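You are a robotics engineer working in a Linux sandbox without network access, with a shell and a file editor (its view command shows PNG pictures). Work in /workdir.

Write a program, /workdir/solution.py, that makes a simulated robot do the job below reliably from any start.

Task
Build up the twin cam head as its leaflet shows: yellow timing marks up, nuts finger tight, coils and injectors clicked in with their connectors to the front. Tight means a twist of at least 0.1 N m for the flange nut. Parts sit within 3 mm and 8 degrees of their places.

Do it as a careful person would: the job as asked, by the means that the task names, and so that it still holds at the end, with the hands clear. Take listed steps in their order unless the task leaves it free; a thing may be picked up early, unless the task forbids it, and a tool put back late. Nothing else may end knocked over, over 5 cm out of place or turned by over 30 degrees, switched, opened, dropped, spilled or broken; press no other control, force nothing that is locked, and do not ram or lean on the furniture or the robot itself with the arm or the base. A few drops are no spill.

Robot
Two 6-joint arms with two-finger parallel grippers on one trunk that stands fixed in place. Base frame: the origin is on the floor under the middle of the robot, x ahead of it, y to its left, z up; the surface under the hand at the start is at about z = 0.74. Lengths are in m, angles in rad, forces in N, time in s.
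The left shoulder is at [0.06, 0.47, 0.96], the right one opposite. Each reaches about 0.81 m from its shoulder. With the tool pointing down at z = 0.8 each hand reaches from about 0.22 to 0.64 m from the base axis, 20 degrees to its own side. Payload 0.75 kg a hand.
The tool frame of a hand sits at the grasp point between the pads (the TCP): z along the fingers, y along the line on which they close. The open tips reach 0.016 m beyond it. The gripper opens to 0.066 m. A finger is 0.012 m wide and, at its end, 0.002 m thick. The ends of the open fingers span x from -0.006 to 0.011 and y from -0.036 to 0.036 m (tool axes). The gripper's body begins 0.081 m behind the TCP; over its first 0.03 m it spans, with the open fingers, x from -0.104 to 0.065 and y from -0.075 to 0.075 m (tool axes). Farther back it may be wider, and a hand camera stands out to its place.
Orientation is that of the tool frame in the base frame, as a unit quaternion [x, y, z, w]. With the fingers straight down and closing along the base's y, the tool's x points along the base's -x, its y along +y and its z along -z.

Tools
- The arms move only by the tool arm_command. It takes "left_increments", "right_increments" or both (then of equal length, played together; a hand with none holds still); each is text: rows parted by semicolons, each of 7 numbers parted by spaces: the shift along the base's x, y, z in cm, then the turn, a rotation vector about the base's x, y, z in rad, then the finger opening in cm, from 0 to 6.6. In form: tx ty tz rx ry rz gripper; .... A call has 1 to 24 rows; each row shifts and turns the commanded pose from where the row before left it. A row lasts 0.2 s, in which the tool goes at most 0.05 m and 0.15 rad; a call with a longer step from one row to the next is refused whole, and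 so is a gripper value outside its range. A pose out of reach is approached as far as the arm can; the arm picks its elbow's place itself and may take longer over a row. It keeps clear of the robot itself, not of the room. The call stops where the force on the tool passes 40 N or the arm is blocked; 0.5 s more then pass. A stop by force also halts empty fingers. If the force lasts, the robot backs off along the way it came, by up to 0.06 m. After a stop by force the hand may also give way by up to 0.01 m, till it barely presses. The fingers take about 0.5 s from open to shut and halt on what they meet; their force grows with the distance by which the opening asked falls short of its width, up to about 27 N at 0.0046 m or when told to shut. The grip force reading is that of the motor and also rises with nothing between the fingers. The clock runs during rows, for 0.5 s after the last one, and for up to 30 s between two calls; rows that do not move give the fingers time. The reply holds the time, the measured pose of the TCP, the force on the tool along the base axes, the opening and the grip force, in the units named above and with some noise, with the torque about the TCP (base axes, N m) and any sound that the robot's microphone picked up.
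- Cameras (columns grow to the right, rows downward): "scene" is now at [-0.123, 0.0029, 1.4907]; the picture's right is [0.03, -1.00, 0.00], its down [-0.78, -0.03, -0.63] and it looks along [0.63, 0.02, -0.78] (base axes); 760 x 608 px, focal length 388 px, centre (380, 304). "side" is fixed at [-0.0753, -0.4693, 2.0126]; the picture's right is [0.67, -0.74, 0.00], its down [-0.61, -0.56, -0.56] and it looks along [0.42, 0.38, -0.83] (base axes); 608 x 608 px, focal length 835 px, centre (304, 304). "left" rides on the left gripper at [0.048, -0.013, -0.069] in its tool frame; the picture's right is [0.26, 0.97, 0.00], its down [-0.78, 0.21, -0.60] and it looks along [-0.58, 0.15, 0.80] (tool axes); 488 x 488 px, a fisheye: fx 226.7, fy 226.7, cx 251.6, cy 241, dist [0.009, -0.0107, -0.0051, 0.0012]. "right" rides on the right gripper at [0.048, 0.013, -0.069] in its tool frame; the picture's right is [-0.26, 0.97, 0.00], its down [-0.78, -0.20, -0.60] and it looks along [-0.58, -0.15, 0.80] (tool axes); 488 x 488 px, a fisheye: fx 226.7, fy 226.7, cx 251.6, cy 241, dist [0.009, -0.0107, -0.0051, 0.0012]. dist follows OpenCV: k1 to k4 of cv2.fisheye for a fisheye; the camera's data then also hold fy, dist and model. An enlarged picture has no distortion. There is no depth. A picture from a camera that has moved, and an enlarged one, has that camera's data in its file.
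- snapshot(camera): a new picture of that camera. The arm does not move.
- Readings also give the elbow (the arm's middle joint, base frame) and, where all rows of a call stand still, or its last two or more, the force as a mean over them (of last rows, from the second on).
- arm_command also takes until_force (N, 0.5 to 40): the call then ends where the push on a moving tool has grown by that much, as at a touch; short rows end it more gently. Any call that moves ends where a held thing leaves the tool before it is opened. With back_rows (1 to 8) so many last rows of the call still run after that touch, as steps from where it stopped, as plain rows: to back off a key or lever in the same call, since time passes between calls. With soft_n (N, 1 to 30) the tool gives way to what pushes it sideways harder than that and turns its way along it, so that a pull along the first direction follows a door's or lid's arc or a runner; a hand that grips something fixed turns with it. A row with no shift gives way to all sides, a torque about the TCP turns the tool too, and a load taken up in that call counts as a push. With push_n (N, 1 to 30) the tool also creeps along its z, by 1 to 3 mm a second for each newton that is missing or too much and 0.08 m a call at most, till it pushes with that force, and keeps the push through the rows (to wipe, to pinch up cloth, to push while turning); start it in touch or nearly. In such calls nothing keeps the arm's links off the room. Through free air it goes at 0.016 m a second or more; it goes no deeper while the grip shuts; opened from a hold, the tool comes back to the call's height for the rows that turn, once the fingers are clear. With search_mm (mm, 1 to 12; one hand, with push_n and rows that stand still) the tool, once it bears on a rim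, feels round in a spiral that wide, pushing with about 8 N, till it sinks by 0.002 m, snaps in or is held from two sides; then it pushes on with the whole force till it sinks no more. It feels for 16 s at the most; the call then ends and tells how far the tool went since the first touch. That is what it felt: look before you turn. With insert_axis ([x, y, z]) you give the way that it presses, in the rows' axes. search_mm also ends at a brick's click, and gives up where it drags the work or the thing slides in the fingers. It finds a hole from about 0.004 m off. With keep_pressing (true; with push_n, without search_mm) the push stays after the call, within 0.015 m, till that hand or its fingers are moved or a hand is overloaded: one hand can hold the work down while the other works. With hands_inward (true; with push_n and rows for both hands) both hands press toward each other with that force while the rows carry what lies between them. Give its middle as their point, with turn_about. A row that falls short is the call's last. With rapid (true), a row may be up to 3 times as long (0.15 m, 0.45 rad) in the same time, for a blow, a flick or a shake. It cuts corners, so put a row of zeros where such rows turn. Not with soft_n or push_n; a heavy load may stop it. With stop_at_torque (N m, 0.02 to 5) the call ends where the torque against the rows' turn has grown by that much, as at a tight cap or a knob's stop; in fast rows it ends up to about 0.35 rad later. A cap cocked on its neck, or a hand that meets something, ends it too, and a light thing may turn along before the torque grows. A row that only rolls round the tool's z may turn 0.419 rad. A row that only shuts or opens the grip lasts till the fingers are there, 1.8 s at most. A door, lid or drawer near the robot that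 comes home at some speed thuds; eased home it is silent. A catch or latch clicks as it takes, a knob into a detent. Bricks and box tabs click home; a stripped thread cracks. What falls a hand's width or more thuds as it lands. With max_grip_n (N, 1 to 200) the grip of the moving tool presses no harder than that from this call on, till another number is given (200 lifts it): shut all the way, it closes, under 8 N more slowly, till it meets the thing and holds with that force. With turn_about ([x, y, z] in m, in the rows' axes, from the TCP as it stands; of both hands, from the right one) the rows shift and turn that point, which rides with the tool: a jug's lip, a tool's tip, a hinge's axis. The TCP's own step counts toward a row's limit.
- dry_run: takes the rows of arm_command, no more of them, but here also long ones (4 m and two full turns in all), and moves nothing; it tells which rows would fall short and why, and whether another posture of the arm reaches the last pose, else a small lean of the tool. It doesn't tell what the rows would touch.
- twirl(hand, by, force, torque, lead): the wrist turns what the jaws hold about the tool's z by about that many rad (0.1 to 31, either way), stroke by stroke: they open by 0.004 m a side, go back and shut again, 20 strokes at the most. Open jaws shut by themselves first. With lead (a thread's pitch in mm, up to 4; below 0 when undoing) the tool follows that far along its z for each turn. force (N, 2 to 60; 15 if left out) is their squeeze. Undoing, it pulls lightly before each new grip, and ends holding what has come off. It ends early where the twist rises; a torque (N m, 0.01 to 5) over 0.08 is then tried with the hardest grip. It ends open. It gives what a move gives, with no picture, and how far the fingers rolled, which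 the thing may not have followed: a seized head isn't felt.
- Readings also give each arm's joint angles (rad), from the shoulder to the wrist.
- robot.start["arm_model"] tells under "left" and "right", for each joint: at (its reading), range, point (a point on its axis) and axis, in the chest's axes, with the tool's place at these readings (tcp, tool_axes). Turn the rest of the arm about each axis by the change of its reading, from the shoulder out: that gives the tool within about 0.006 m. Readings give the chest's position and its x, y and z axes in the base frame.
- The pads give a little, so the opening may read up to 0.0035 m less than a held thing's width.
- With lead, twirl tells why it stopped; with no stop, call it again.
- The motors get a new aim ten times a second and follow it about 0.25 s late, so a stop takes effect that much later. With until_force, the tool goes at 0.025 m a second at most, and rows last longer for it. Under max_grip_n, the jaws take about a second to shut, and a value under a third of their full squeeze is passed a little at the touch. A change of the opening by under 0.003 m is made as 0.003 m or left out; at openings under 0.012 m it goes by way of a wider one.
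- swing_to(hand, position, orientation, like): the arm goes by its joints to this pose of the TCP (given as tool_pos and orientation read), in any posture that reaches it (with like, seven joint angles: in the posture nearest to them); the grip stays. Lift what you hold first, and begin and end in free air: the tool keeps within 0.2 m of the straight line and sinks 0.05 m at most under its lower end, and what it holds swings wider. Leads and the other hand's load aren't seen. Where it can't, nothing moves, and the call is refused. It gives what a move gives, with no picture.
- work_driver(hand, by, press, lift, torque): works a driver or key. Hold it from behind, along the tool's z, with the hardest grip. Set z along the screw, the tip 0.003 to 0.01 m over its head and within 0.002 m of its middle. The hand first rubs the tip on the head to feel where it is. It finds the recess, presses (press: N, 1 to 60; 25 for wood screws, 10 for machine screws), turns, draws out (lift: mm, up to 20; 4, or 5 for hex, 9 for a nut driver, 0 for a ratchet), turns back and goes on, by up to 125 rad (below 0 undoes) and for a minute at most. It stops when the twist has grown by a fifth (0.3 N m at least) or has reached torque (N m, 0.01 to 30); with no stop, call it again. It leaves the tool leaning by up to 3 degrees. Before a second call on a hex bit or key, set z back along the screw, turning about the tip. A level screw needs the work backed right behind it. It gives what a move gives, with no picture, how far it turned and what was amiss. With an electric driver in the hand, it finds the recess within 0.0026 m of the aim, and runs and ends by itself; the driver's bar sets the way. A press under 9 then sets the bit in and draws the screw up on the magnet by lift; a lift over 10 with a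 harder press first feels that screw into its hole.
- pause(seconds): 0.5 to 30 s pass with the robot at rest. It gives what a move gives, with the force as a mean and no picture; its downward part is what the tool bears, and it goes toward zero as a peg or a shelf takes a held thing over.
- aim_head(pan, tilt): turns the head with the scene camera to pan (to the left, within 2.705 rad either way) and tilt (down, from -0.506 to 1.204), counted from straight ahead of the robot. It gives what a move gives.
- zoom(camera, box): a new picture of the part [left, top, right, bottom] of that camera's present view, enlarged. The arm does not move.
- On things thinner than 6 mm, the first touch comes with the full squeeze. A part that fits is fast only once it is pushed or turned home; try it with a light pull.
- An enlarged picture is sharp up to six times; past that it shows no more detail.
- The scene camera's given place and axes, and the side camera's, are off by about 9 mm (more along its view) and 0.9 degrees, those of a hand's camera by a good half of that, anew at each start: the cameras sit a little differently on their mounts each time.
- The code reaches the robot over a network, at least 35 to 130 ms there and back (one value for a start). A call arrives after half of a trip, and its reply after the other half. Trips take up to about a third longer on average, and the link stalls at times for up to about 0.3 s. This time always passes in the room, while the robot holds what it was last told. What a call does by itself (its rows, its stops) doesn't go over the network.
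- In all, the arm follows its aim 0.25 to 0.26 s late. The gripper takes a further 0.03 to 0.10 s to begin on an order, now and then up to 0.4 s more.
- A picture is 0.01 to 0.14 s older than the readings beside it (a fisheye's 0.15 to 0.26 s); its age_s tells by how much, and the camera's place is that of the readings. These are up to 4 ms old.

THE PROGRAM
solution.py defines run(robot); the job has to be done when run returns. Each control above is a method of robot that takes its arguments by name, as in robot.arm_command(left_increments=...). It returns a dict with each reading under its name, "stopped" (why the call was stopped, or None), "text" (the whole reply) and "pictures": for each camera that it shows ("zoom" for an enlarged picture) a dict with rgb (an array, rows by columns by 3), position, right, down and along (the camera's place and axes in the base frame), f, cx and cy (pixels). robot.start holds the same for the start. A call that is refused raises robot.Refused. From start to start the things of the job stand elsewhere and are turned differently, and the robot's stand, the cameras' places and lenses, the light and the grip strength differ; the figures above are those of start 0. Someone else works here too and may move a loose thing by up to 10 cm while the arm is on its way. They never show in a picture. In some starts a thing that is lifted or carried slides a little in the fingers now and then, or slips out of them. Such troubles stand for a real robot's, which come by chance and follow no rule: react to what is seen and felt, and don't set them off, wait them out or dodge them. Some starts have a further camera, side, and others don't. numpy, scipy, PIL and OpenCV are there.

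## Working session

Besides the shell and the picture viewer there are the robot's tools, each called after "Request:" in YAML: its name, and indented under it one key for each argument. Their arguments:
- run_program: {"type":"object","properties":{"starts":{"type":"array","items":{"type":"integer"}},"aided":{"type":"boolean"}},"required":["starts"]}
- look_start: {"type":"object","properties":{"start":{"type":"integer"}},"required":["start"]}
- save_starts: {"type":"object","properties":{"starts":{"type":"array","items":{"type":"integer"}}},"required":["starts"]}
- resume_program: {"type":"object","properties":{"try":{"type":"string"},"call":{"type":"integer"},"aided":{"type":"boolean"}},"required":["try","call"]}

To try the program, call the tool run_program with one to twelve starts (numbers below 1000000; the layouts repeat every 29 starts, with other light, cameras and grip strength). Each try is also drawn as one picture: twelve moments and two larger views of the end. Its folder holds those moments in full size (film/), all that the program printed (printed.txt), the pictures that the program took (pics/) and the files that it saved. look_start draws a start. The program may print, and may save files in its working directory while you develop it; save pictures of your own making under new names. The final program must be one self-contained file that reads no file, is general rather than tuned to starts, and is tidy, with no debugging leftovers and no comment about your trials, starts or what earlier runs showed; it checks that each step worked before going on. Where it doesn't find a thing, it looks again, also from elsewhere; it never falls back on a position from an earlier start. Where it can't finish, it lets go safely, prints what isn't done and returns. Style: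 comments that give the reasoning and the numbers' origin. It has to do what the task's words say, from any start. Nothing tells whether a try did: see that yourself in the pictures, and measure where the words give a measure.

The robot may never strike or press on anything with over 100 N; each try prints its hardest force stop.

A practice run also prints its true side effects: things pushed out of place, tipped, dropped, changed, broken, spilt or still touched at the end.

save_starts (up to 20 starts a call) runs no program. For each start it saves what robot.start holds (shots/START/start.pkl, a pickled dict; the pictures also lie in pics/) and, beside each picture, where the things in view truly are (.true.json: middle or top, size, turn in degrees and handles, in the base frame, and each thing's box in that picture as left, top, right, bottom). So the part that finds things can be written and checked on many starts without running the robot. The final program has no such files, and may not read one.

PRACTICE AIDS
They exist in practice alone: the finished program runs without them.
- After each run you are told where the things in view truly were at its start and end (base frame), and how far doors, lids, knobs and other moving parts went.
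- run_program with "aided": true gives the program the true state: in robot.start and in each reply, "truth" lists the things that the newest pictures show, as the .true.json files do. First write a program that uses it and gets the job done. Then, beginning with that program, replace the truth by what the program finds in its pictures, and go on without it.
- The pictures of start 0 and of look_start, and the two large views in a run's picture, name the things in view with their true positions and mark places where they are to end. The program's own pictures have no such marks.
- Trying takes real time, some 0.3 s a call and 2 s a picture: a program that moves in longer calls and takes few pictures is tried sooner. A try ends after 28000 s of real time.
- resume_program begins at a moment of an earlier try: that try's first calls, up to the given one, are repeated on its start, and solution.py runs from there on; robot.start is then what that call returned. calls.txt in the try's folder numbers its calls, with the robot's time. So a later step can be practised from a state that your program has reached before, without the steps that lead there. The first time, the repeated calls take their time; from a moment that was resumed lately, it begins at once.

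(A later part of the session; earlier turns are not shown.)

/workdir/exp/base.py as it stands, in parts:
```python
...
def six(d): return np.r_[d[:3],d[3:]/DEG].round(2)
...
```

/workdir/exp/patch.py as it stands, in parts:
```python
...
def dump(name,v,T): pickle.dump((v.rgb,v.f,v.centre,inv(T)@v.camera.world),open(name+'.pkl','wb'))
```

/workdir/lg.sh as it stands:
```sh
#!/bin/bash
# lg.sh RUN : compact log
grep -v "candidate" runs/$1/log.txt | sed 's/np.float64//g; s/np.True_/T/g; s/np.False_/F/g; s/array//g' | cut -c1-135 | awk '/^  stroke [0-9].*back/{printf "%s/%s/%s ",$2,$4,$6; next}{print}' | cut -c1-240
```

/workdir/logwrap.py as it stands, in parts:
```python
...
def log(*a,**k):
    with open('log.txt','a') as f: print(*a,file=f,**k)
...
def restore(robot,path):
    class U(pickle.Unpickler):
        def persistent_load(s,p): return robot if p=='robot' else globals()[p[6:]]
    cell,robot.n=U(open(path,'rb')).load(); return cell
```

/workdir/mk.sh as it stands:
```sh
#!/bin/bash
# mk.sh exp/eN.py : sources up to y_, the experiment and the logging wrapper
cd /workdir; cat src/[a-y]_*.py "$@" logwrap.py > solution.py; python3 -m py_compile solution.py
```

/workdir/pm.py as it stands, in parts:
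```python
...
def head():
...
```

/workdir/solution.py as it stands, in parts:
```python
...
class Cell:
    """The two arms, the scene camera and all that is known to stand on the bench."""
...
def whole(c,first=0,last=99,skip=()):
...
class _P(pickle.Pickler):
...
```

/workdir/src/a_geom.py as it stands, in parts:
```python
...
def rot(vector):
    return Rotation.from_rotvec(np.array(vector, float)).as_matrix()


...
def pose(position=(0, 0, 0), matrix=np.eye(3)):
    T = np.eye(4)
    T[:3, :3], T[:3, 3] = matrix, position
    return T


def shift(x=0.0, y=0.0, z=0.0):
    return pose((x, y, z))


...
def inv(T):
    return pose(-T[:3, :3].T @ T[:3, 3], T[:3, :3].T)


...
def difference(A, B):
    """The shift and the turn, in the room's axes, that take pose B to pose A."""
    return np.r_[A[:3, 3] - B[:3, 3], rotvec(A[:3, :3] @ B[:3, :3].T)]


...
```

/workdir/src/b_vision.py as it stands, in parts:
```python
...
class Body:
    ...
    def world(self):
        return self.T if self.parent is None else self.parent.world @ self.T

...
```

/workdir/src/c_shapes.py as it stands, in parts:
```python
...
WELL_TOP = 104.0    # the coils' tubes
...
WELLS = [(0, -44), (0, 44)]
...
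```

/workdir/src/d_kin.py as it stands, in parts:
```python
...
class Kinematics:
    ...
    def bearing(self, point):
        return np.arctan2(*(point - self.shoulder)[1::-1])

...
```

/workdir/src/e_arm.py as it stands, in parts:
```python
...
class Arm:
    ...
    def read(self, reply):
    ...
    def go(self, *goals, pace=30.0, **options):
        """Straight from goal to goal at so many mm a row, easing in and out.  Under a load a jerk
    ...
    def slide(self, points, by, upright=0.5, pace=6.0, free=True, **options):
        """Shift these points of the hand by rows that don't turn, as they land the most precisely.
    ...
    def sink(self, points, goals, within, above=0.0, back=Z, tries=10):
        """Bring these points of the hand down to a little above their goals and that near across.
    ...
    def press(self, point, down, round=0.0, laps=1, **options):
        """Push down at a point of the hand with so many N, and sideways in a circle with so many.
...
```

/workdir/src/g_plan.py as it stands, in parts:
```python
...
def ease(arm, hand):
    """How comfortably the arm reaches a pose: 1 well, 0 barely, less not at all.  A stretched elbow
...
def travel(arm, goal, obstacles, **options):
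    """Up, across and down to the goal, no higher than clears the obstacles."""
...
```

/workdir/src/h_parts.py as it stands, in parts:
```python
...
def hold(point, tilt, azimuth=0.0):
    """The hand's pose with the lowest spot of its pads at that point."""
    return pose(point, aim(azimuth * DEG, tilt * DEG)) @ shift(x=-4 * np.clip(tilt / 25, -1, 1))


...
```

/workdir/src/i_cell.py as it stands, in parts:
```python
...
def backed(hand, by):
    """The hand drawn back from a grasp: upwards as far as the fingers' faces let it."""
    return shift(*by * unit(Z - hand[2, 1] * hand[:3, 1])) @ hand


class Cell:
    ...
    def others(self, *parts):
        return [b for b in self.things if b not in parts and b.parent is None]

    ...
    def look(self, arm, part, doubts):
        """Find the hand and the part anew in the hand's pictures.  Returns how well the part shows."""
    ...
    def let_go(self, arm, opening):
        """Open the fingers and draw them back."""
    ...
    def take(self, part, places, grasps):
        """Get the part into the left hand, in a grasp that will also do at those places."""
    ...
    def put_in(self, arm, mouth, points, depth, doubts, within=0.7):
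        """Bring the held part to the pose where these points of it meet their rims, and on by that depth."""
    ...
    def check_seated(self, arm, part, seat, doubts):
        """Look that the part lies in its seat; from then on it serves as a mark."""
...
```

```bash
cd /workdir && cat > exp/r1.py <<'E'
def top_press(c,part,seat,tilt):
    arm=c.left
    top=part.T[:3,3]
    goal=pose(top,rot(arm.kinematics.bearing(top)*Z))@hold((0,0,0),tilt)
    log('ease',ease(arm,goal))
    arm.opening=0
    travel(arm,shift(z=10)@goal,c.others())
    arm.sink(np.zeros(3),goal[:3,3],1.0,above=2)
    for _ in range(3):
        z=arm.hand.T[2,3]; arm.slide(np.zeros(3),(0,0,-2.5),free=False); log(' down',six(difference(arm.hand.T,goal)),arm.force)
        if z-arm.hand.T[2,3]<1: break
    for force in (5,10,15,20,24,28,31,34,37,40,43):
        done=arm.press(4*X,force)
        log('   top press',force,six(difference(arm.hand.T,goal)),arm.force,arm.reply.get('heard'),arm.q)
        if arm.reply.get('heard') or not done: break
    arm.press(4*X,1)
    arm.go(shift(z=20)@arm.hand.T,pace=6,free=False)
def experiment(robot):
    c=restore(robot,'/workdir/runs/046_start7/ck_s17.pkl'); CELL[0]=c; self=c
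    for part,well in zip(c.coils,WELLS):
        rim=(*well,WELL_TOP)
        arm, mouth = self.left, self.head.T @ shift(*rim) @ shift(z=part.length)
        seat, tip = shift(z=-part.depth) @ mouth, -part.length * Z
        self.take(part, [mouth, seat], part.fit)
        travel(arm, shift(-105, 155, 67 + part.length) @ self.head.T @ inv(part.T), self.others())
        self.look(arm, part, part.gripped)
        self.put_in(arm, mouth, tip, min(part.depth - 4, 19), (0.3, 0.1, 0.3, 0.002, 0.002, 0.005), within=0.5)
        for short in (14, 3, -1):
            if part.world[2, 3] > seat[2, 3] + short + 1:
                arm.go(shift(z=short) @ seat @ inv(part.T), pace=6, free=False)
                log('   deeper', six(difference(part.world, seat)), arm.force)
        self.let_go(arm, part.opening - 2)
        self.check_seated(arm, part, seat, (0.5, 0.5, 3, 0.01, 0.01, 0.05))
        top_press(c,part,seat,32)
        arm.opening=41
        arm.go(backed(seat@hold((0,0,-14),40),28))
        self.check_seated(arm, part, seat, (0.5, 0.5, 3, 0.01, 0.01, 0.05))
E
./mk.sh exp/base.py exp/r1.py
```

```text
(no output)
```

Request:
resume_program:
  try: "046_start7"
  call: 2372
  aided: true

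```text
start 7: the program ran to its end; ended at 4071 s after 113 calls; force stops 0; side effects: none; picture: runs/047_start7/film.png
truly, at the start (base frame, m): bucket tappet middle [0.525, 0.325, 0.755], turned -90.0 degrees; bucket tappet middle [0.525, 0.377, 0.755], turned -90.0 degrees; bucket tappet middle [0.525, 0.429, 0.755], turned -90.0 degrees; bucket tappet middle [0.525, 0.481, 0.755], turned -90.0 degrees; bucket tappet middle [0.581, 0.325, 0.755], turned -90.0 degrees; bucket tappet middle [0.581, 0.377, 0.755], turned -90.0 degrees; bucket tappet middle [0.581, 0.429, 0.755], turned -90.0 degrees; bucket tappet middle [0.581, 0.481, 0.755], turned -90.0 degrees; blue banded camshaft middle [0.619, -0.18, 0.773], turned -90.0 degrees; red banded camshaft middle [0.683, -0.18, 0.773], turned -90.0 degrees; bearing bridge middle [0.436, -0.138, 0.749], turned 5.0 degrees; bearing bridge middle [0.496, -0.115, 0.749], turned -11.0 degrees; flange nut middle [0.559, -0.261, 0.746], turned -110.0 degrees; flange nut middle [0.557, -0.314, 0.746], turned -115.0 degrees; flange nut middle [0.463, -0.278, 0.746], turned -112.0 degrees; flange nut middle [0.407, -0.303, 0.746], turned -55.0 degrees
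truly, at the end (base frame, m): bucket tappet middle [0.55, 0.063, 0.823], turned -91.0 degrees; bucket tappet middle [0.55, 0.099, 0.823], turned -166.0 degrees; bucket tappet middle [0.55, 0.151, 0.823], turned -121.0 degrees; bucket tappet middle [0.55, 0.187, 0.823], turned 180.0 degrees; bucket tappet middle [0.64, 0.063, 0.823], turned -75.0 degrees; bucket tappet middle [0.64, 0.099, 0.823], turned -105.0 degrees; bucket tappet middle [0.64, 0.151, 0.823], turned -149.0 degrees; bucket tappet middle [0.64, 0.187, 0.823], turned -106.0 degrees; blue banded camshaft middle [0.55, 0.13, 0.85], turned -90.0 degrees; red banded camshaft middle [0.64, 0.13, 0.85], turned -90.0 degrees; bearing bridge middle [0.595, 0.03, 0.859], turned -90.0 degrees; bearing bridge middle [0.595, 0.22, 0.859], turned -90.0 degrees; flange nut middle [0.525, 0.22, 0.875], turned -139.0 degrees; flange nut middle [0.665, 0.22, 0.875], turned -59.0 degrees; flange nut middle [0.525, 0.03, 0.875], turned -95.0 degrees; flange nut middle [0.665, 0.03, 0.875], turned -13.0 degrees
```

```bash
cd /workdir && grep -vE "candidate|go miss|   down|poised" runs/047_start7/log.txt | cut -c1-200
```

```text
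 grasp coil left merit 0.99 tool [ 0.42  0.   -0.91] [  3.63   0.   -12.31]
 grasp coil left merit 0.37 tool [ 0.64  0.   -0.77] [  3.06   0.   -11.43]
  [v001]  look coil marks 0.89 part 0.77 0.76 [-0.61  0.45  0.47 -0.35  0.09  1.5 ] hand [ 0.15 -0.11 -0.23 -0.02 -0.04  0.04]
  at [ 0.44 -0.79  0.46  0.22 -0.13 -0.24]
  grip 29.4 [ 0.51 -0.66  0.35 -0.01 -0.21  0.11] 33.4
  lifted [-1.68 -0.78 19.5  -0.06  0.57  0.31] [ 0.9 -0.3 -6.2] t 3922.9 call 2382
  [v002]  look coil marks 0.79 part 0.65 0.65 [ 0.55 -0.1  -0.57  0.38 -1.06 -0.93] hand [-0.03 -0.02  0.03  0.   -0.    0.01]
  [v003]  look coil marks 0.74 part 0.73 0.73 [ 0.03 -0.   -0.03 -0.01  0.04  0.01] hand [-0.05 -0.    0.02 -0.   -0.03  0.  ]
  ENTER True [  0.03   0.84 -23.07  -0.35  -0.14   0.18] call 2403
   deeper [ 0.37  0.34 12.35 -0.08  0.02  0.26] [ 1.  -0.9  0.9]
   deeper [ 0.39  0.13  1.4  -0.02 -0.02  0.36] [ 1.4 -0.1  0.9]
   deeper [ 0.47 -0.49  0.94  0.13 -0.14 -0.27] [ 6.7 -6.6 -1.4]
  [v004]  look coil marks 0.74 part 0.84 0.80 [-0.3  -0.23  1.35 -0.08 -0.09  0.7 ] hand [ 0.14 -0.04 -0.08 -0.05  0.14 -0.06]
  SEATED? coil 0.84 [-0.3  -0.23  1.35 -0.07 -0.09  0.7 ]
ease 1.0
 down [0.92 0.52 1.78 0.34 0.04 0.11] [ 5.4 -3.9  1.5]
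 down [ 1.75 -0.27  1.53  0.27 -0.06  0.11] [-10.8   8.    0.8]
   top press 5 [ 1.43 -0.43  1.35  0.19  0.02  0.15] [ 0.3 -0.9  7.8] None [ 0.63  0.82  0.89 -0.02  0.87  0.04]
   top press 10 [ 0.92 -0.02  1.27  0.19  0.18  0.22] [ 7.7 -6.1 13.6] None [ 0.63  0.82  0.89 -0.02  0.88  0.04]
   top press 15 [0.74 0.86 1.51 0.29 0.33 0.21] [ 5.2 -4.1 16.2] None [ 0.63  0.82  0.89 -0.02  0.88  0.04]
   top press 20 [0.23 1.57 1.44 0.32 0.71 0.31] [ 8.8 -7.1 18.7] None [ 0.63  0.82  0.89 -0.02  0.89  0.04]
   top press 24 [-1.23  2.62  1.27  0.41  1.25  0.3 ] [ 9.5 -8.  22.9] None [ 0.63  0.82  0.89 -0.01  0.9   0.04]
   top press 28 [-3.03  3.73  1.15  0.54  1.94  0.48] [ 4.7 -3.6 24.9] None [ 0.63  0.82  0.89 -0.01  0.91  0.04]
   top press 31 [-5.61  5.52  0.77  0.88  2.88  0.44] [ 16.7 -11.2  28.9] None [ 0.63  0.82  0.89 -0.    0.93  0.04]
   top press 34 [-8.75  7.4   0.06  1.48  3.87  0.41] [ 4.2 -3.3 28. ] snap [ 0.63  0.82  0.88 -0.    0.96  0.04]
  [v005]  look coil marks 0.71 part 0.86 0.77 [-0.37  0.01  0.31  0.01 -0.28  2.81] hand [ 0.18 -0.04 -0.08 -0.08  0.2  -0.06]
  SEATED? coil 0.86 [-0.37  0.01  0.31  0.01 -0.28  2.81]
 grasp coil left merit 0.98 tool [ 0.42  0.   -0.91] [  3.63   0.   -12.31]
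 grasp coil left merit 0.92 tool [ 0.5   0.   -0.87] [  3.46   0.   -12.  ]
  [v006]  look coil marks 0.93 part 0.78 0.77 [-0.9  -0.62  0.74 -0.01  0.85  1.5 ] hand [ 0.27  0.08 -0.19 -0.05  0.07  0.03]
  at [ 0.11 -0.08  0.17  0.1   0.88 -0.31]
  grip 29.4 [ 0.1  -0.1   0.18  0.05  0.89 -0.3 ] 33.1
  lifted [-2.15  0.46 20.55  0.09  1.63  0.05] [ 1.4 -1.  -5.9] t 4008.6 call 2442
  [v007]  look coil marks 0.72 part 0.68 0.68 [ 0.86 -0.12 -0.85  0.   -1.92 -0.4 ] hand [ 0.   -0.03  0.01  0.01  0.01  0.  ]
  [v008]  look coil marks 0.76 part 0.71 0.71 [-0.04 -0.02  0.02 -0.03  0.02 -0.06] hand [-0.02 -0.01 -0.    0.   -0.01  0.  ]
  ENTER True [  1.06  -1.02 -21.27   0.59   0.59  -0.38] call 2457
   deeper [ 0.02 -0.34 15.57 -0.06 -0.16  0.07] [ 0.5 -0.2  1.4]
   deeper [ 0.11  0.12  4.56 -0.17 -0.18  0.06] [ 0.5 -1.1  0.9]
   deeper [ 0.17  0.13  1.5  -0.24 -0.18  0.38] [-2.3  0.4  3.3]
  [v009]  look coil marks 0.75 part 0.79 0.81 [-0.53 -0.71  1.93  0.44 -0.27  0.25] hand [ 0.18 -0.09 -0.09  0.    0.1   0.01]
  SEATED? coil 0.79 [-0.52 -0.71  1.93  0.45 -0.27  0.25]
ease 1.0
 down [ 0.21 -0.39  2.08 -0.45  0.06  0.03] [-8.   4.4  0.3]
   top press 5 [-0.67 -0.32  1.65 -0.46  0.37  0.06] [0.1 0.2 8.9] None [ 0.52  0.61  1.27 -0.    0.7   0.03]
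   top press 10 [-1.18  0.6   1.97 -0.25  0.58  0.02] [ 6.7 -3.  11.9] None [ 0.51  0.61  1.27 -0.    0.71  0.02]
   top press 15 [-1.29  1.25  1.7  -0.08  0.85  0.04] [ 5.5 -3.7 15.2] None [ 0.51  0.61  1.26 -0.    0.72  0.02]
   top press 20 [-2.6   2.1   1.43  0.1   1.38  0.08] [ 4.8 -1.7 19.4] None [ 0.51  0.61  1.26 -0.    0.73  0.02]
   top press 24 [-3.18  2.36  1.32 -0.02  1.66  0.22] [ 7.8 -4.4 22.8] None [0.51 0.61 1.26 0.   0.73 0.02]
   top press 28 [-4.61  2.89  1.37  0.29  2.14  0.23] [ 7.2 -4.2 25.5] None [0.51 0.61 1.26 0.   0.75 0.03]
   top press 31 [-7.98  4.79  0.44  0.85  3.39  0.22] [ 5.4 -2.2 26.8] snap [0.51 0.61 1.25 0.   0.78 0.03]
  [v010]  look coil marks 0.73 part 0.82 0.79 [-0.37 -0.11  0.27  0.16 -0.24  3.03] hand [ 0.21 -0.07 -0.13 -0.03  0.09 -0.04]
  SEATED? coil 0.82 [-0.37 -0.11  0.27  0.17 -0.24  3.03]
```

```bash
cd /workdir/runs && for s in 2 5 7 9 10 11 12 13 14; do echo "--- $s"; grep -E "===== click_in|press [0-9]+ \[|STOPPED|TROUBLE|LOST|ENTER|poised" 046_start$s/log.txt | awk '/click_in \(0, -44/{f=0} /click_in \(-100/{f=1} f' | grep -E "snap|TROUBLE|LOST|STOPPED|ENTER|poised"| cut -c1-120; done 2>/dev/null | head -120
```

```text
--- 2
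   poised [-0.32 -0.25  2.6 ]
  ENTER False [ 0.29 -1.    0.1   0.24  0.07 -0.39] call 1222
   poised [-0.2   0.24  1.83]
  ENTER True [ -1.33   0.69 -12.74   0.37   0.89   0.81] call 1235
   press 22 [-1.08  0.41 -0.98  0.63  0.14  0.37] [ 2.3 -2.  18. ] snap
   poised [ 1.13 -0.59  3.29]
  ENTER True [  1.43   0.1  -13.67  -0.14   0.36  -0.49] call 1280
   LOST injector [479.89 185.84 824.65   5.41   4.08   0.98] None None t 2374.8
TROUBLE the injector slipped out of the fingers ('v155', array([468., 178., 794.]), [])
   STOPPED stopped in row 4 (left hand): the held thing left the tool; the commanded pose is now the measured one [-0.6 
TROUBLE the left arm was stopped on its way ('v156', array([468., 178., 794.]), [])
TROUBLE the injector is nowhere to be seen ('v158', array([468., 178., 794.]), [])
TROUBLE the injector is nowhere to be seen ('v160', array([468., 178., 794.]), [])
--- 5
   poised [-0.25 -0.25  1.89]
  ENTER True [  1.18  -1.53 -14.23   0.81   0.67   0.85] call 2749
   press 16 [ 0.13 -0.15 -0.15 -0.27 -0.03  0.64] [ 6.  -5.6 16.8] snap
   poised [-0.4  -0.25  2.64]
  ENTER False [ 0.92 -0.61  1.4  -0.18 -0.55 -0.21] call 2782
   poised [0.36 0.26 2.38]
  ENTER True [  1.67  -0.07 -14.23   0.7    0.68   0.22] call 2794
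   press 22 [-2.12  0.25 -2.02  0.43  0.57  1.5 ] [ 7.2 -4.9 15.5] snap
--- 7
   poised [0.1  0.15 2.49]
  ENTER True [  0.44   0.06 -14.29   0.02   0.41   0.28] call 2325
   press 16 [-0.14 -0.12  0.23 -0.1   1.12  0.38] [ 1.8 -1.3 15.6] snap
   poised [-0.29  0.26  1.79]
  ENTER True [  0.85  -0.24 -12.84   0.12   0.21   0.74] call 2363
   press 16 [-0.2   0.08  0.15  0.29  0.57  0.78] [ 5.4 -2.3 12.6] snap
--- 9
   poised [-0.05 -0.14  2.53]
  ENTER True [  0.5   -0.16 -12.18   0.08   0.36   0.  ] call 1416
   press 22 [-0.1   0.92 -0.25  0.57  0.76  0.56] [ 8.1 -6.4 18.9] snap
   poised [0.39 0.   2.08]
  ENTER False [ 2.17 -0.88  1.83 -0.28 -0.12 -0.06] call 1449
   poised [-0.08 -0.25  1.47]
  ENTER False [ 2.14 -1.38  1.03  0.53  0.51  0.02] call 1459
   poised [-0.16  0.38  2.64]
  ENTER False [ 1.22 -1.81  1.34  0.14 -0.13 -0.22] call 1477
   poised [-0.22  0.4   2.16]
  ENTER True [  0.14  -0.67 -14.33   0.24   0.2   -0.07] call 1495
   press 22 [-0.18  0.93 -0.04 -0.28  0.5   1.28] [ 5.6 -3.2 15.5] snap
--- 10
   poised [-0.26  0.24  2.21]
  ENTER True [  0.47   0.01 -13.8    0.01   0.14   0.54] call 2762
   press 26 [-0.26  0.73 -0.36 -0.61  0.23  1.46] [ 3.5 -2.5 25.8] snap
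   poised [-0.05 -0.24  2.5 ]
  ENTER True [  0.33  -0.   -13.42  -0.04  -0.01   0.22] call 2804
   press 22 [-1.02  1.23 -0.25  0.29  0.8   1.03] [ 4.2 -2.4 21. ] snap
--- 11
   poised [-0.06 -0.14  1.77]
  ENTER True [  0.84  -0.26 -13.43   0.47   0.56   0.42] call 2066
   press 26 [-0.22  0.56 -1.08 -0.14  0.91  0.54] [ 5.8 -4.3 21.7] snap
   poised [-0.    0.08  2.57]
  ENTER True [  0.04   0.49 -13.29  -0.52  -0.58  -0.31] call 2104
   press 22 [-1.46  0.42 -0.35  0.26  0.5  -0.16] [ 9.7 -9.1 17.1] snap
--- 12
   poised [ 0.08 -0.14  2.49]
  ENTER True [  0.73  -0.34 -13.29   0.09   0.02   0.41] call 2823
   press 22 [-0.4   0.49 -0.37  0.33  1.    0.82] [ 5.6 -5.5 18.2] snap
   poised [0.17 0.07 2.41]
  ENTER True [  0.7   -0.62 -13.69   0.1    0.06   0.32] call 2868
   press 22 [-1.95  0.3  -1.26  0.59  0.55  0.6 ] [ 8.3 -5.2 14.8] snap
--- 13
   poised [0.11 0.08 2.76]
  ENTER True [ -0.65   1.09 -14.74  -0.06   0.08   0.58] call 2996
   press 22 [ 0.03  1.52 -0.25 -0.57  0.91  1.14] [ 14.  -12.5  20.2] snap
   poised [-0.13 -0.36  1.42]
  ENTER True [  0.6   -0.51 -12.36   0.07   0.15   0.15] call 3032
   press 22 [-0.63  0.73 -0.49 -0.01  1.12  0.36] [ 6.5 -3.5 19.3] snap
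--- 14
   poised [0.01 0.45 2.37]
  ENTER True [ -0.92   0.61 -12.67  -0.96  -1.12   0.11] call 1560
   press 22 [-0.17  0.29  0.08 -0.55  0.57  0.71] [ 5.  -2.9 19.9] snap
   poised [-0.29  0.09  1.6 ]
  ENTER True [  0.25   0.57 -12.41   0.2    0.26   0.75] call 1598
   press 22 [-0.98  0.92 -0.35 -0.49 -0.04  1.7 ] [12.  -8.4 16.1] snap
```

```bash
cd /workdir/runs && for s in 9 5; do awk '/click_in \(0, -44/{f=0} /click_in \(-100.5, 44/{f=1} f' 046_start$s/log.txt | grep -v "go miss" | cut -c1-170; done; ls 046_start9/d*
```

```text
===== click_in (-100.5, 44, 63.0) attempt 0 t 2485.6 call 1426
 grasp injector left merit 0.45 tool [ 0.49 -0.1  -0.87] [  3.39  -0.72 -23.  ]
 grasp injector left merit 0.45 tool [ 0.49 -0.1  -0.87] [  3.39  -0.72 -23.  ]
  [v162]  look injector marks 0.81 part 0.66 0.70 [-0.43  0.26  0.42 -0.02  0.87 -0.42] hand [ 0.15 -0.14 -0.11 -0.01 -0.07 -0.08]
  at [ 0.13  0.13  0.02  0.24 -0.65 -0.03]
  grip 16.5 [-0.14  0.22 -0.1   0.32 -0.56 -0.11] 32.9
  lifted [ 0.12  0.82 23.82  0.24 -0.52  0.05] [ 1.2 -0.3 -4.4] t 2504.5 call 1437
  [v163]  look injector marks 0.76 part 0.66 0.65 [-0.38  0.   -0.01  0.2   0.86  0.17] hand [ 0.11 -0.13 -0.07 -0.01  0.05  0.03]
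  [v164]  look injector marks 0.76 part 0.59 0.59 [ 0.01 -0.03  0.04 -0.05 -0.02 -0.09] hand [ 0.06 -0.11 -0.14 -0.01 -0.05  0.06]
   poised [0.39 0.   2.08]
   down [ 2.31 -1.19  1.83] 6.9
  ENTER False [ 2.17 -0.88  1.83 -0.28 -0.12 -0.06] call 1449
  [v165]  look injector marks 0.76 part 0.61 0.58 [ 0.05 -0.02 -0.02 -0.05 -0.04 -0.17] hand [ 0.07 -0.09 -0.2  -0.02 -0.1   0.07]
   poised [-0.08 -0.25  1.47]
   down [ 1.57 -0.79  1.03] 6.6
  ENTER False [ 2.14 -1.38  1.03  0.53  0.51  0.02] call 1459
  [v166]  look injector marks 0.76 part 0.63 0.65 [ 0.47  0.02  0.18  0.04 -0.08 -0.19] hand [ 0.02 -0.09 -0.19 -0.03 -0.1   0.06]
   poised [-0.16  0.38  2.64]
   down [ 1.23 -2.11  1.82] 5.4
   down [ 1.36 -1.65  1.34] 5.2
  ENTER False [ 1.22 -1.81  1.34  0.14 -0.13 -0.22] call 1477
  [v167]  look injector marks 0.78 part 0.62 0.63 [ 0.16 -0.   -0.04  0.02 -0.05 -0.17] hand [-0.01 -0.14 -0.22 -0.02 -0.11  0.06]
   poised [-0.22  0.4   2.16]
   down [ 1.6  -1.1  -0.43] 7.2
   down [ 0.08 -0.28 -4.42] 2.9
   down [-0.05 -0.26 -8.1 ] 2.2
   down [ -0.19  -0.47 -11.73] 2.2
   down [ -0.08  -0.41 -14.33] 2.0
  ENTER True [  0.14  -0.67 -14.33   0.24   0.2   -0.07] call 1495
   deeper [ 0.75 -0.81  1.24  0.15 -0.26 -0.27] [-1.6  0.3  9. ]
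   press 10 [ 0.57 -0.39  1.15  0.01 -0.13  0.19] [ 0.8  0.1 12.7] None
   press 16 [ 0.32  0.24  0.81 -0.11  0.08  0.64] [ 3.4 -0.8 16.9] None
   press 22 [-0.18  0.93 -0.04 -0.28  0.5   1.28] [ 5.6 -3.2 15.5] snap
  [v168]  look injector marks 0.76 part 0.58 0.61 [-0.25  0.02  0.37 -0.63  0.5  -0.67] hand [ 0.01 -0.06 -0.21 -0.02 -0.13  0.05]
  SEATED? injector 0.58 [-0.25  0.01  0.37 -0.64  0.49 -0.67]
== checkpoint s17 call 1505
===== click_in (-100.5, 44, 63.0) attempt 0 t 4155.4 call 2758
 grasp injector left merit 0.31 tool [ 0.49 -0.1  -0.87] [  3.39  -0.72 -23.  ]
 grasp injector left merit 0.31 tool [ 0.49 -0.1  -0.87] [  3.39  -0.72 -23.  ]
  [v390]  look injector marks 0.76 part 0.84 0.83 [-0.17  0.7   0.34 -0.75  2.04 -1.06] hand [ 0.12 -0.15 -0.14  0.01  0.01  0.06]
  at [ 0.32  0.03  0.58  0.07 -1.12  0.11]
  grip 16.5 [ 0.03 -0.02  0.42  0.04 -1.04  0.12] 29.3
  lifted [ 0.97  0.67 24.12  0.31 -1.09  0.05] [-0.2  0.8 -3.9] t 4174.0 call 2769
  [v391]  look injector marks 0.69 part 0.61 0.57 [-0.21 -0.28 -0.48  1.31  1.08  0.98] hand [-0.04 -0.06 -0.04  0.    0.01  0.02]
  [v392]  look injector marks 0.81 part 0.54 0.53 [-0.01 -0.08  0.02 -0.06 -0.   -0.02] hand [-0.05 -0.13 -0.11 -0.01 -0.03  0.06]
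   poised [-0.4  -0.25  2.64]
   down [ 1.52 -0.82  1.41] 8.0
   down [ 1.53 -0.81  1.41] 7.9
  ENTER False [ 0.92 -0.61  1.4  -0.18 -0.55 -0.21] call 2782
  [v393]  look injector marks 0.81 part 0.52 0.51 [ 0.23 -0.    0.21 -0.03 -0.02 -0.24] hand [-0.05 -0.16 -0.14 -0.01 -0.05  0.07]
   poised [0.36 0.26 2.38]
   down [ 2.32 -0.2   0.89] 5.7
   down [ 2.25 -0.44 -3.25] 3.1
   down [ 0.62  0.78 -8.34] 0.9
   down [  0.95   0.86 -11.96] 2.7
   down [  0.92   0.69 -14.22] 2.5
  ENTER True [  1.67  -0.07 -14.23   0.7    0.68   0.22] call 2794
   deeper [ 1.02 -0.1   1.16  0.16 -0.26  0.18] [ 5.3 -5.8 -1.6]
   press 10 [ 0.27  0.29  0.4   0.32 -0.15  0.48] [-0.5 -1.1 12. ] None
   press 16 [-1.39  0.89 -0.31  0.48  0.26  1.06] [ 0.  -0.6 15.9] None
   press 22 [-2.12  0.25 -2.02  0.43  0.57  1.5 ] [ 7.2 -4.9 15.5] snap
  [v394]  look injector marks 0.8 part 0.85 0.82 [-0.26  0.09  0.38 -0.22  0.64 -2.88] hand [ 0.01 -0.13 -0.11  0.   -0.    0.07]
  SEATED? injector 0.85 [-0.26  0.09  0.38 -0.23  0.64 -2.88]
== checkpoint s17 call 2804ls: cannot access '046_start9/d*': No such file or directory
```

```bash
cd /workdir && cat > st1.py <<'E'
import re,glob,sys,numpy as np,collections
R=collections.defaultdict(list)
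for f in sum([glob.glob(f'runs/{r}_start*/log.txt') for r in sys.argv[1:]],[]):
    for l in open(f):
        if l.startswith('====='):
            step=l.split()[1]; m=re.findall(r'-?[\d.]+',l[l.index(step)+len(step):l.index('attempt')])
            if step=='click_in': step+=m[2]
            p=np.array([float(m[0]),float(m[1])]) if len(m)>1 else np.array([0,float(m[0])])
            u=p+(595-60,125-470); u/=np.linalg.norm(u)
        if 'poised' in l: v=np.array(l[l.index('[')+1:l.index(']')].split(),float).reshape(-1,3).mean(0)
        if 'ENTER' in l: R[step].append((v[:2]@u,v[1]*u[0]-v[0]*u[1],'True' in l))
for k,v in R.items():
    v=np.array(v); print(k,len(v),'ok %.2f'%v[:,2].mean(),'| by radial',[(int(((v[:,0]>a)&(v[:,0]<=b)).sum()),round(v[(v[:,0]>a)&(v[:,0]<=b),2].mean(),2)) for a,b in ((-9,-.2),(-.2,.2),(.2,9))],'| by side',[(int(((v[:,1]>a)&(v[:,1]<=b)).sum()),round(v[(v[:,1]>a)&(v[:,1]<=b),2].mean(),2)) for a,b in ((-9,-.2),(-.2,.2),(.2,9))])
E
python3 st1.py 046 2>/dev/null | sed 's/np.float64//g'
```

```text
fit_tappet 102 ok 0.96 | by radial [(38, (0.97)), (36, (0.92)), (28, (1.0))] | by side [(28, (0.93)), (50, (0.98)), (24, (0.96))]
fit_bridge 27 ok 0.70 | by radial [(14, (0.79)), (6, (0.83)), (7, (0.43))] | by side [(6, (0.83)), (12, (0.67)), (9, (0.67))]
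fit_nut 38 ok 0.95 | by radial [(14, (0.93)), (15, (0.93)), (9, (1.0))] | by side [(12, (0.92)), (13, (0.92)), (13, (1.0))]
click_in63.0 23 ok 0.78 | by radial [(7, (0.86)), (14, (0.79)), (2, (0.5))] | by side [(6, (0.5)), (12, (1.0)), (5, (0.6))]
click_in104.0 31 ok 0.84 | by radial [(5, (0.8)), (18, (0.89)), (8, (0.75))] | by side [(7, (1.0)), (18, (0.83)), (6, (0.67))]
```

```bash
cd /workdir && ./lg.sh 046_start14 | awk '/===== fit_nut \(-70, -95\) attempt 0/{f=1} /===== fit_nut \(70, 95/{f=0} f' | cut -c1-260 | head -70
```

```text
===== fit_nut (-70, -95) attempt 0 t 1705.0 call 1080
  [v130]  spot nut 0.70 [-0.1  -0.05 -0.01 -0.02  0.01 -0.48]
 strokes ((0.9454999999999999), 34) 105.0
 grasp nut left merit -1.00 tool [ 0.56  0.   -0.83] [4.53 0.   6.74]
 grasp nut right merit 0.95 tool [ 0.  0. -1.] [0.  0.  5.5]
  [v131]  look nut marks 0.86 part 0.66 0.63 [ 0.66  0.91 -0.07  0.06 -0.05  0.18] hand [-0.45 -0.29  0.82 -0.19 -0.02 -0.03]
  at [-0.1  -0.57  0.46 -0.02 -0.14  0.39]
  grip 12.2 [-0.05 -0.67  0.43 -0.04 -0.1   0.38] 32.7
  lifted [ 0.   -0.09 26.69  0.23 -0.24  0.58] [-0.9 -0.1 -4.3] t 1725.8 call 1092
  [v132]  look nut marks 0.63 part 0.74 0.67 [ 1.19 -0.35 -0.86 -0.31 -1.41  0.62] hand [-0.12  0.    0.07 -0.    0.01 -0.01]
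   lower [ 1.68 -0.68  3.12 -0.18 -0.25 -0.27] 1.9
   lower [ 1.83 -0.17 -0.34 -0.25 -0.2  -0.27] 2.5
   lower [ 2.41  0.73 -1.24 -0.06 -0.29 -0.4 ] 3.7
   lower [ 3.59  2.54 -1.3   0.15 -0.45 -0.39] 4.2
  [v133]  spot nut 0.72 [-1.04 -1.   -0.01 -0.02  0.   -1.07]
 grasp nut left merit 0.75 tool [ 0.56  0.   -0.83] [4.53 0.   6.74]
 grasp nut left merit 0.75 tool [ 0.56  0.   -0.83] [4.53 0.   6.74]
  [v134]  look nut marks None part 0.59 0.54 [-0.08 -0.37 -0.02  0.02 -0.03 -0.26] hand [-2.83  1.37  3.19 -0.15  0.94 -0.32]
  at [ 0.22 -0.07  0.34 -0.18  0.02  0.27]
  grip 11.9 [ 0.76 -0.13  0.73 -0.35 -0.24  0.54] 32.5
  lifted [ 0.47 -0.06 24.77 -0.24 -0.26  0.73] [  3.4 -11.1  -4.8] t 1764.7 call 1116
  [v135]  look nut marks 0.65 part 0.48 0.46 [-1.93  0.56  1.37 -1.22  1.63  0.53] hand [ 0.06  0.06  0.03 -0.05 -0.01 -0.  ]
  go miss [ 1.1   0.41 -0.26  0.06 -0.07  0.1 ]
   poised [0.5  0.1  1.85]
   down [ 1.02  0.37 -2.01] 2.9
  ENTER True [ 1.02  0.37 -2.01 -0.02 -0.4  -0.42] call 1127
  [v136]  look nut marks 0.62 part 0.39 0.47 [-3.78 -0.42  1.73  0.76  1.71  2.11] hand [ 0.04  0.06  0.07 -0.03  0.01  0.01]
  ON? [-2.25  2.17  9.29  1.67  0.33  1.65]
52/11.9/7.3 105/0.0/6.9 105/0.0/6.4 105/0.0/6.0   [v137]  look nut marks 0.63 part 0.19 0.21 [  0.    -0.27  -1.87  -0.     0.   -33.42] hand [-0.08 -0.02 -0.11  0.06 -0.08 -0.01]
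TROUBLE the nut is not on its stud ('v138', ([525.,  30., 881.]), [(([533.,  48., 831.]), 0, 1.0), (([665.,  30., 875.]), 0, -85.0)])
===== fit_nut (-70, -95) attempt 1 t 1825.8 call 1145
 strokes ((0.9454999999999999), 34) 105.0
  [v139]  look nut marks 0.62 part 0.26 0.25 [ 0.1  -0.11 -7.96  0.02  0.01 23.51] hand [-0.06 -0.12 -0.05  0.06 -0.02  0.01]
TROUBLE the nut is not on its stud ('v140', ([525.,  30., 881.]), [(([533.,  48., 831.]), 0, 1.0), (([665.,  30., 875.]), 0, -85.0)])
===== fit_nut (-70, -95) attempt 2 t 1829.3 call 1150
  [v141]  spot nut 0.27 [-8.41  0.01 -0.09 -0.01 -0.    5.71]
TROUBLE the nut is nowhere to be seen ('v142', ([525.,  30., 881.]), [(([533.,  48., 831.]), 0, 1.0), (([665.,  30., 875.]), 0, -85.0)]
===== fit_nut (-70, -95) attempt 3 t 1835.6 call 1157
  [v143]  spot nut 0.26 [-8.67  1.9  -0.1   0.01 -0.01  5.89]
TROUBLE the nut is nowhere to be seen ('v144', ([525.,  30., 881.]), [(([533.,  48., 831.]), 0, 1.0), (([665.,  30., 875.]), 0, -85.0)]
FAILED 13 the nut could not be fitted
== checkpoint s13 call 1163
```

```bash
cd /workdir && python3 -c "
import cv2,numpy as np
ims=[cv2.imread(f'runs/046_start14/v{n}_nut.jpg') for n in (134,135,136)]
ims=[i[:,-732:] for i in ims]
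cv2.imwrite('/tmp/a.png',cv2.resize(np.hstack(ims),None,fx=0.8,fy=0.8))"
```

```text
(no output)
```

View /tmp/a.png

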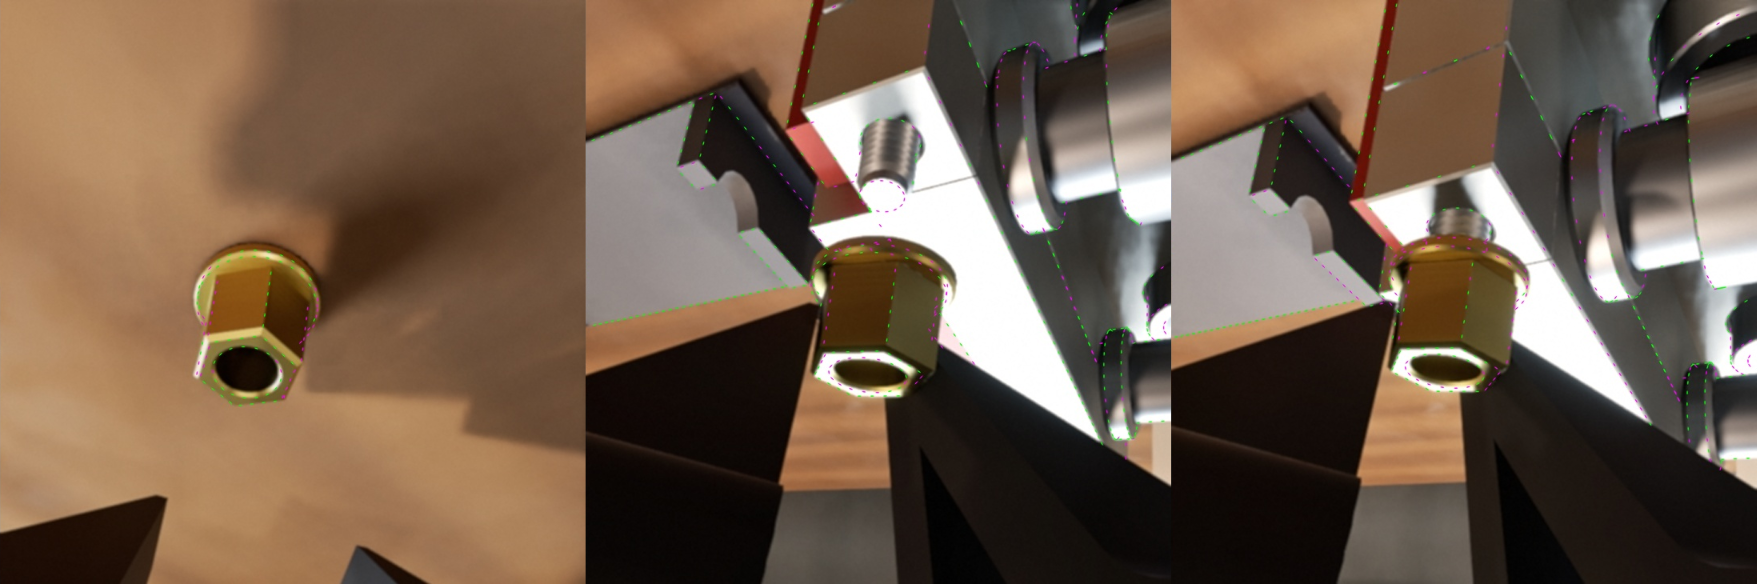

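```bash
cd /workdir && cat > st2.py <<'E'
import re,glob,sys,numpy as np
np.set_printoptions(precision=1,suppress=True,linewidth=200)
V=lambda l:[np.array(s.split(),float) for s in re.findall(r'\[([-\d. e]+)\]',l)]
for f in sum([sorted(glob.glob(f'runs/{r}_start*/log.txt')) for r in sys.argv[1:]],[]):
    L=open(f).read().split('\n'); side=None; out=[]
    for i,l in enumerate(L):
        if l.startswith(' grasp nut'): side=l.split()[2]
        if 'look nut' in l and side=='left' and L[i+1].startswith('  at'):
            nxt=[x for x in L[i+1:i+8] if 'look nut' in x]; on=[k for k in range(i,min(i+40,len(L))) if 'ON?' in L[k]]
            if nxt and on:
                print(f[9:17],l.split()[4],l.split()[6],'hand',V(l)[1][:3],'w',L[i+2].split()[1],'| held',nxt[0].split()[6],V(nxt[0])[0][:3],'| on',L[on[0]-1].split()[6],V(L[on[0]-1])[0][:3],V(L[on[0]])[0][:3])
E
python3 st2.py 046
```

```text
start10/ 0.84 0.83 hand [-0.1 -0.1  0.2] w 12.3 | held 0.58 [ 0.3  0.1 -0.4] | on 0.62 [-1.2 -0.1 -0.1] [-0.2 -0.2  7.3]
start10/ 0.73 0.86 hand [-0.2  0.2  0.4] w 12.3 | held 0.88 [ 0.3 -0.1  0.2] | on 0.87 [-0.6 -0.1 -0.1] [0.  0.2 7.8]
start10/ 0.79 0.85 hand [ 0.4 -0.5  0.3] w 12.3 | held 0.79 [-0.3 -0.1  0.5] | on 0.83 [-0.7  0.  -0. ] [0.4 0.1 7.8]
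start10/ 0.59 0.76 hand [-0.2  0.   0.3] w 12.3 | held 0.81 [-0.1 -0.2  0.2] | on 0.79 [-0.  0.  0.] [0.  0.3 7.7]
start11/ 0.76 0.85 hand [-0.2 -0.2  0.8] w 12.3 | held 0.52 [ 0.1  0.2 -0.6] | on 0.58 [ 0.3 -0.   0.1] [ 1.  -1.1  7.8]
start11/ 0.65 0.81 hand [ 0.1 -0.1 -0.4] w 12.0 | held 0.78 [-0.1  0.1  0.5] | on 0.79 [-0.8 -0.1  0. ] [ 0.3 -0.3  7.5]
start11/ 0.67 0.80 hand [-6.7 -2.8  1.9] w 12.0 | held 0.76 [-0.2  0.   0.5] | on 0.72 [-0.   0.1 -0. ] [ 0.1 -0.6  8. ]
start11/ 0.65 0.72 hand [-0.1 -0.1  0.1] w 12.0 | held 0.76 [ 0.3 -0.   0.2] | on 0.73 [ 0.1 -0.1 -0.1] [-0.2  0.2  8.1]
start12/ None 0.87 hand [-0.1  0.   0.1] w 12.2 | held 0.57 [ 0.6  0.3 -0.8] | on 0.50 [ 1.6  0.  -0.4] [ 3.5 -1.4  6.9]
start12/ 0.71 0.83 hand [ 0.1  0.  -0.2] w 12.2 | held 0.82 [0.1 0.  0.1] | on 0.84 [ 0. -0. -0.] [ 0.3 -0.3  7.5]
start12/ 0.76 0.87 hand [ 0.9 -1.2 -0.2] w 12.2 | held 0.81 [0.  0.  0.3] | on 0.81 [ 0.1 -0.1 -0. ] [0.7 0.4 7.6]
start12/ 0.61 0.72 hand [-0.1  0.1  0.3] w 12.2 | held 0.82 [-0.1  0.  -0.3] | on 0.70 [-0.1  0.1  0.1] [0.1 0.2 7.9]
start13/ 0.71 0.81 hand [ 0.3  0.  -0.4] w 12.2 | held 0.76 [0.2 0.  0.4] | on 0.72 [0.4 0.1 0. ] [ 1.3 -0.4  7.7]
start13/ 0.64 0.83 hand [ 0.1 -0.1 -0.5] w 12.2 | held 0.87 [-0.3 -0.  -0.1] | on 0.85 [-0.4  0.   0. ] [ 0.4 -0.4  7.7]
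start13/ 0.63 0.83 hand [ 0.4  0.1 -1.5] w 12.2 | held 0.77 [-0.3  0.   0.4] | on 0.73 [0. 0. 0.] [0.3 0.2 7.9]
start13/ 0.57 0.63 hand [-0.2  0.1  0.2] w 12.2 | held 0.80 [ 0.   0.  -0.1] | on 0.76 [-1.4 -0.1  0.2] [0.1 0.1 8.1]
start14/ 0.7 0.83 hand [ 0.1  0.1 -0.2] w 12.2 | held 0.55 [1.2 0.1 0.5] | on 0.48 [-0.6  0.  -1. ] [ 1.5 -0.3  7.2]
start14/ None 0.59 hand [-2.8  1.4  3.2] w 11.9 | held 0.48 [-1.9  0.6  1.4] | on 0.39 [-3.8 -0.4  1.7] [-2.2  2.2  9.3]
start14/ None 0.56 hand [-1.9 -0.9  2.2] w 12.2 | held 0.45 [-1.2  0.6  1.6] | on 0.73 [-4.2 -0.4  1.1] [-0.5  1.6  9.1]
start14/ 0.62 0.54 hand [-0.1 -0.1  0.7] w 12.2 | held 0.71 [-0.7  0.   0.7] | on 0.74 [-0.2 -0.1  0. ] [-0.1  0.4  7.8]
start2/l None 0.81 hand [-0.1 -0.   0.4] w 12.4 | held 0.76 [0.2 0.1 0.2] | on 0.67 [ 0.6  0.  -0.1] [ 0.4 -0.3  8.1]
start2/l None 0.52 hand [-0.2  0.3  1.2] w 12.2 | held 0.76 [-1.4  0.   1.1] | on 0.50 [ 1.8  0.2 -1.1] [ 1.5 -1.4  6.9]
start2/l None 0.72 hand [-0.   0.1 -0.1] w 12.4 | held 0.67 [-0.2  0.1  0.1] | on 0.79 [-0.   0.1 -0. ] [ 0.4 -0.1  7.8]
start2/l 0.58 0.58 hand [-0.2  0.1  0.8] w 12.2 | held 0.74 [0.3 0.1 0.8] | on 0.70 [-0.6  0.   0. ] [0.  0.5 7.8]
start5/l 0.85 0.87 hand [-0.   0.1  0.1] w 12.2 | held 0.59 [ 0.1  0.1 -0.7] | on 0.66 [-0.4 -0.   0.1] [ 0.7 -0.3  7.6]
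start5/l 0.71 0.83 hand [-0.1 -0.1  0.3] w 12.2 | held 0.87 [-0. -0.  0.] | on 0.86 [-0.1 -0.1  0. ] [ 0.2 -0.4  7.6]
start5/l 0.67 0.83 hand [-0.6 -0.6  1.2] w 12.2 | held 0.85 [-0.4 -0.   0.3] | on 0.87 [-0.3 -0.1 -0.6] [0.5 0.  7.7]
start5/l 0.65 0.77 hand [-0.2  0.1  0.5] w 12.2 | held 0.92 [ 0.1 -0.1 -0.6] | on 0.86 [-0.6  0.  -0.2] [0.3 0.2 7.8]
start7/l 0.82 0.85 hand [-0.1  0.2  0.1] w 12.3 | held 0.53 [ 0.6  0.3 -0.5] | on 0.75 [-0.2 -0.  -0. ] [ 1.3 -0.3  7.8]
start7/l 0.66 0.85 hand [-0.3  0.2  0.7] w 12.3 | held 0.86 [-0.6 -0.   0.5] | on 0.87 [-0.6 -0.1  0.1] [ 0.2 -0.1  7.9]
start7/l 0.78 0.85 hand [ 1.3 -1.6 -1.1] w 12.3 | held 0.81 [ 0.2 -0.   0.3] | on 0.84 [-1.1  0.   0. ] [ 0.8 -0.   7.6]
start7/l 0.64 0.75 hand [-0.2  0.2  0.4] w 12.3 | held 0.89 [ 0.3 -0.1  0.2] | on 0.86 [-0.3 -0.  -0. ] [0.1 0.1 7.7]
start9/l 0.88 0.81 hand [ 0.2  0.3 -0.6] w 12.1 | held 0.64 [-0.1  0.1 -0.3] | on 0.71 [-0.5 -0.   0.3] [ 1.  -0.8  7.5]
start9/l 0.79 0.85 hand [-0.2  0.1  0.5] w 12.1 | held 0.88 [0.1 0.1 0.3] | on 0.70 [ 0.2 -0.  -0.5] [0.4 0.1 7.2]
start9/l 0.85 0.85 hand [0.  0.1 0.1] w 12.1 | held 0.81 [-0.2  0.1  0.4] | on 0.81 [0. 0. 0.] [-0.1 -0.6  8.1]
start9/l 0.64 0.75 hand [-0.  -0.1  0.1] w 12.1 | held 0.90 [ 0.1 -0.1  0.1] | on 0.85 [-0.2  0.  -0.1] [0.2 0.  7.6]
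```

```bash
cd /workdir && ls runs/046_start14/pics | head -8; ls runs/046_start14/pics | wc -l; du -sh runs/046_start14 runs; df -h /workdir | tail -1; ls runs/046_start14 | grep -v "^v\|^ck" ; sed -n '1128,1131p' runs/046_start14/calls.txt | cut -c1-200; ls runs/046_start14/pics | tail -4
```

```text
000_left.json
000_left.png
000_right.json
000_right.png
000_scene.json
000_scene.png
000_side.json
000_side.png
1006
350M	runs/046_start14
6.5G	runs
/dev/vda        252G  8.3G   73G  11% /
calls.txt
film
film.png
log.pkl
log.txt
pics
printed.txt
solution.py
1128 1782.3 s arm_command
1129 1783.4 s pause
1130 1783.5 s snapshot
1131 1783.9 s zoom
998_left.json
998_left.png
999_zoom.json
999_zoom.png
```

```bash
cd /workdir && ls -la runs/046_start14/ck_s13.pkl && cat > replay.py <<'E'
"""Replays a try's recorded replies."""
import pickle,cv2,numpy as np,os
class Replay:
    def __init__(s,run,n=0):
        s.dir=f'/workdir/runs/{run}'; s.L={d['n']:d for d in pickle.load(open(s.dir+'/log.pkl','rb'))[1:]}; s.first=min(s.L)-1; s.n=n
        s.start={'truth':1}; s.Refused=Exception; s.strict=True
    def __getattr__(s,name):
        if name.startswith('_'): raise AttributeError(name)
        def call(**kw):
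            s.n+=1; d=dict(s.L[s.n]); assert d['call']==name,(s.n,d['call'],name)
            if s.strict and name=='arm_command': assert all(len(d['kw'].get(k,''))//12==len(v)//12 for k,v in kw.items() if k.endswith('ments')),(s.n,kw,d['kw'])
            d['pictures']={k:dict(p,rgb=cv2.imread(f'{s.dir}/pics/{s.n:03d}_{k}.png')[...,::-1].copy()) for k,p in d['pictures'].items()}
            return d
        return call
E
cat > dumpcases.py <<'E'
import sys,os,importlib.util,pickle
from replay import Replay
run,first,last=sys.argv[1],int(sys.argv[2]),int(sys.argv[3])
spec=importlib.util.spec_from_file_location('solution',f'/workdir/runs/{run}/solution.py'); S=importlib.util.module_from_spec(spec); sys.modules['solution']=S; spec.loader.exec_module(S)
os.makedirs('/tmp/rp',exist_ok=True); os.makedirs('/workdir/cases',exist_ok=True); os.chdir('/tmp/rp')
S.show=lambda *a:None; S.log=lambda *a,**k:None; S.note=lambda **k:None; S.Logged=Replay
R=Replay(run); c=S.restore(R,f'/workdir/runs/{run}/ck_{"s%02d"%(first-1) if first else "cal"}.pkl'); S.CELL[0]=c
old=S.Cell.look; import io
def look(self,arm,part,doubts):
    n=R.n; wide,self.scene.wide=self.scene.wide,None
    b=io.BytesIO(); S._P(b).dump(((self,arm,part,doubts),n)); self.scene.wide=wide
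    q=old(self,arm,part,doubts)
    if q<0.62 or n%8==0:
        open(f'/workdir/cases/{run}_{n:04d}_{part.name}_{sys._getframe(1).f_code.co_name}_{q:.2f}.pkl','wb').write(b.getvalue())
    return q
S.Cell.look=look
S.checkpoint=lambda *a:None; S.film=lambda *a:None
try: S.whole(c,first,last)
except (AssertionError,KeyError) as e: print('end',str(e)[:200])
E
time python3 dumpcases.py 046_start14 13 14; ls -la cases
```

```text
-rw-r--r-- 1 agent agent 7271318 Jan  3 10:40 runs/046_start14/ck_s13.pkl
total 8
drwxr-xr-x  2 agent agent 4096 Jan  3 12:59 .
drwxr-xr-x 12 agent agent 4096 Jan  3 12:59 ..[ WARN:0@0.744] global loadsave.cpp:275 findDecoder imread_('/workdir/runs/046_start14/pics/1082_zoom.png'): can't open/read file: check file path/integrity
Traceback (most recent call last):
  File "/workdir/dumpcases.py", line 18, in <module>
    try: S.whole(c,first,last)
         ~~~~~~~^^^^^^^^^^^^^^
  File "/workdir/runs/046_start14/solution.py", line 1975, in whole
    try: c.do(*s)
         ~~~~^^^^
  File "/workdir/runs/046_start14/solution.py", line 1931, in do
    self.find(part)
    ~~~~~~~~~^^^^^^
  File "/workdir/runs/046_start14/solution.py", line 1527, in find
    if self.spot(part):
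       ~~~~~~~~~^^^^^^
  File "/workdir/runs/046_start14/solution.py", line 1513, in spot
    view, believed, others = self.scene.view(part.centre, part.reach + 60), part.T, self.others(part)
                             ~~~~~~~~~~~~~~~^^^^^^^^^^^^^^^^^^^^^^^^^^^^^^
  File "/workdir/runs/046_start14/solution.py", line 1310, in view
    return zoom(self.robot, "scene", self.wide, self.wide.project(middle), np.clip(np.ptp(ends[:, 0]), 110, 600))
  File "/workdir/runs/046_start14/solution.py", line 1083, in zoom
    return View(robot.zoom(camera=name, box=box)["pictures"]["zoom"], view.camera)
                ~~~~~~~~~~^^^^^^^^^^^^^^^^^^^^^^
  File "/workdir/replay.py", line 12, in call
    d['pictures']={k:dict(p,rgb=cv2.imread(f'{s.dir}/pics/{s.n:03d}_{k}.png')[...,::-1].copy()) for k,p in d['pictures'].items()}
                                ~~~~~~~~~~~~~~~~~~~~~~~~~~~~~~~~~~~~~~~~~~~~~^^^^^^^^^^
TypeError: 'NoneType' object is not subscriptable

real	0m1.377s
user	0m1.286s
sys	0m0.128s
```

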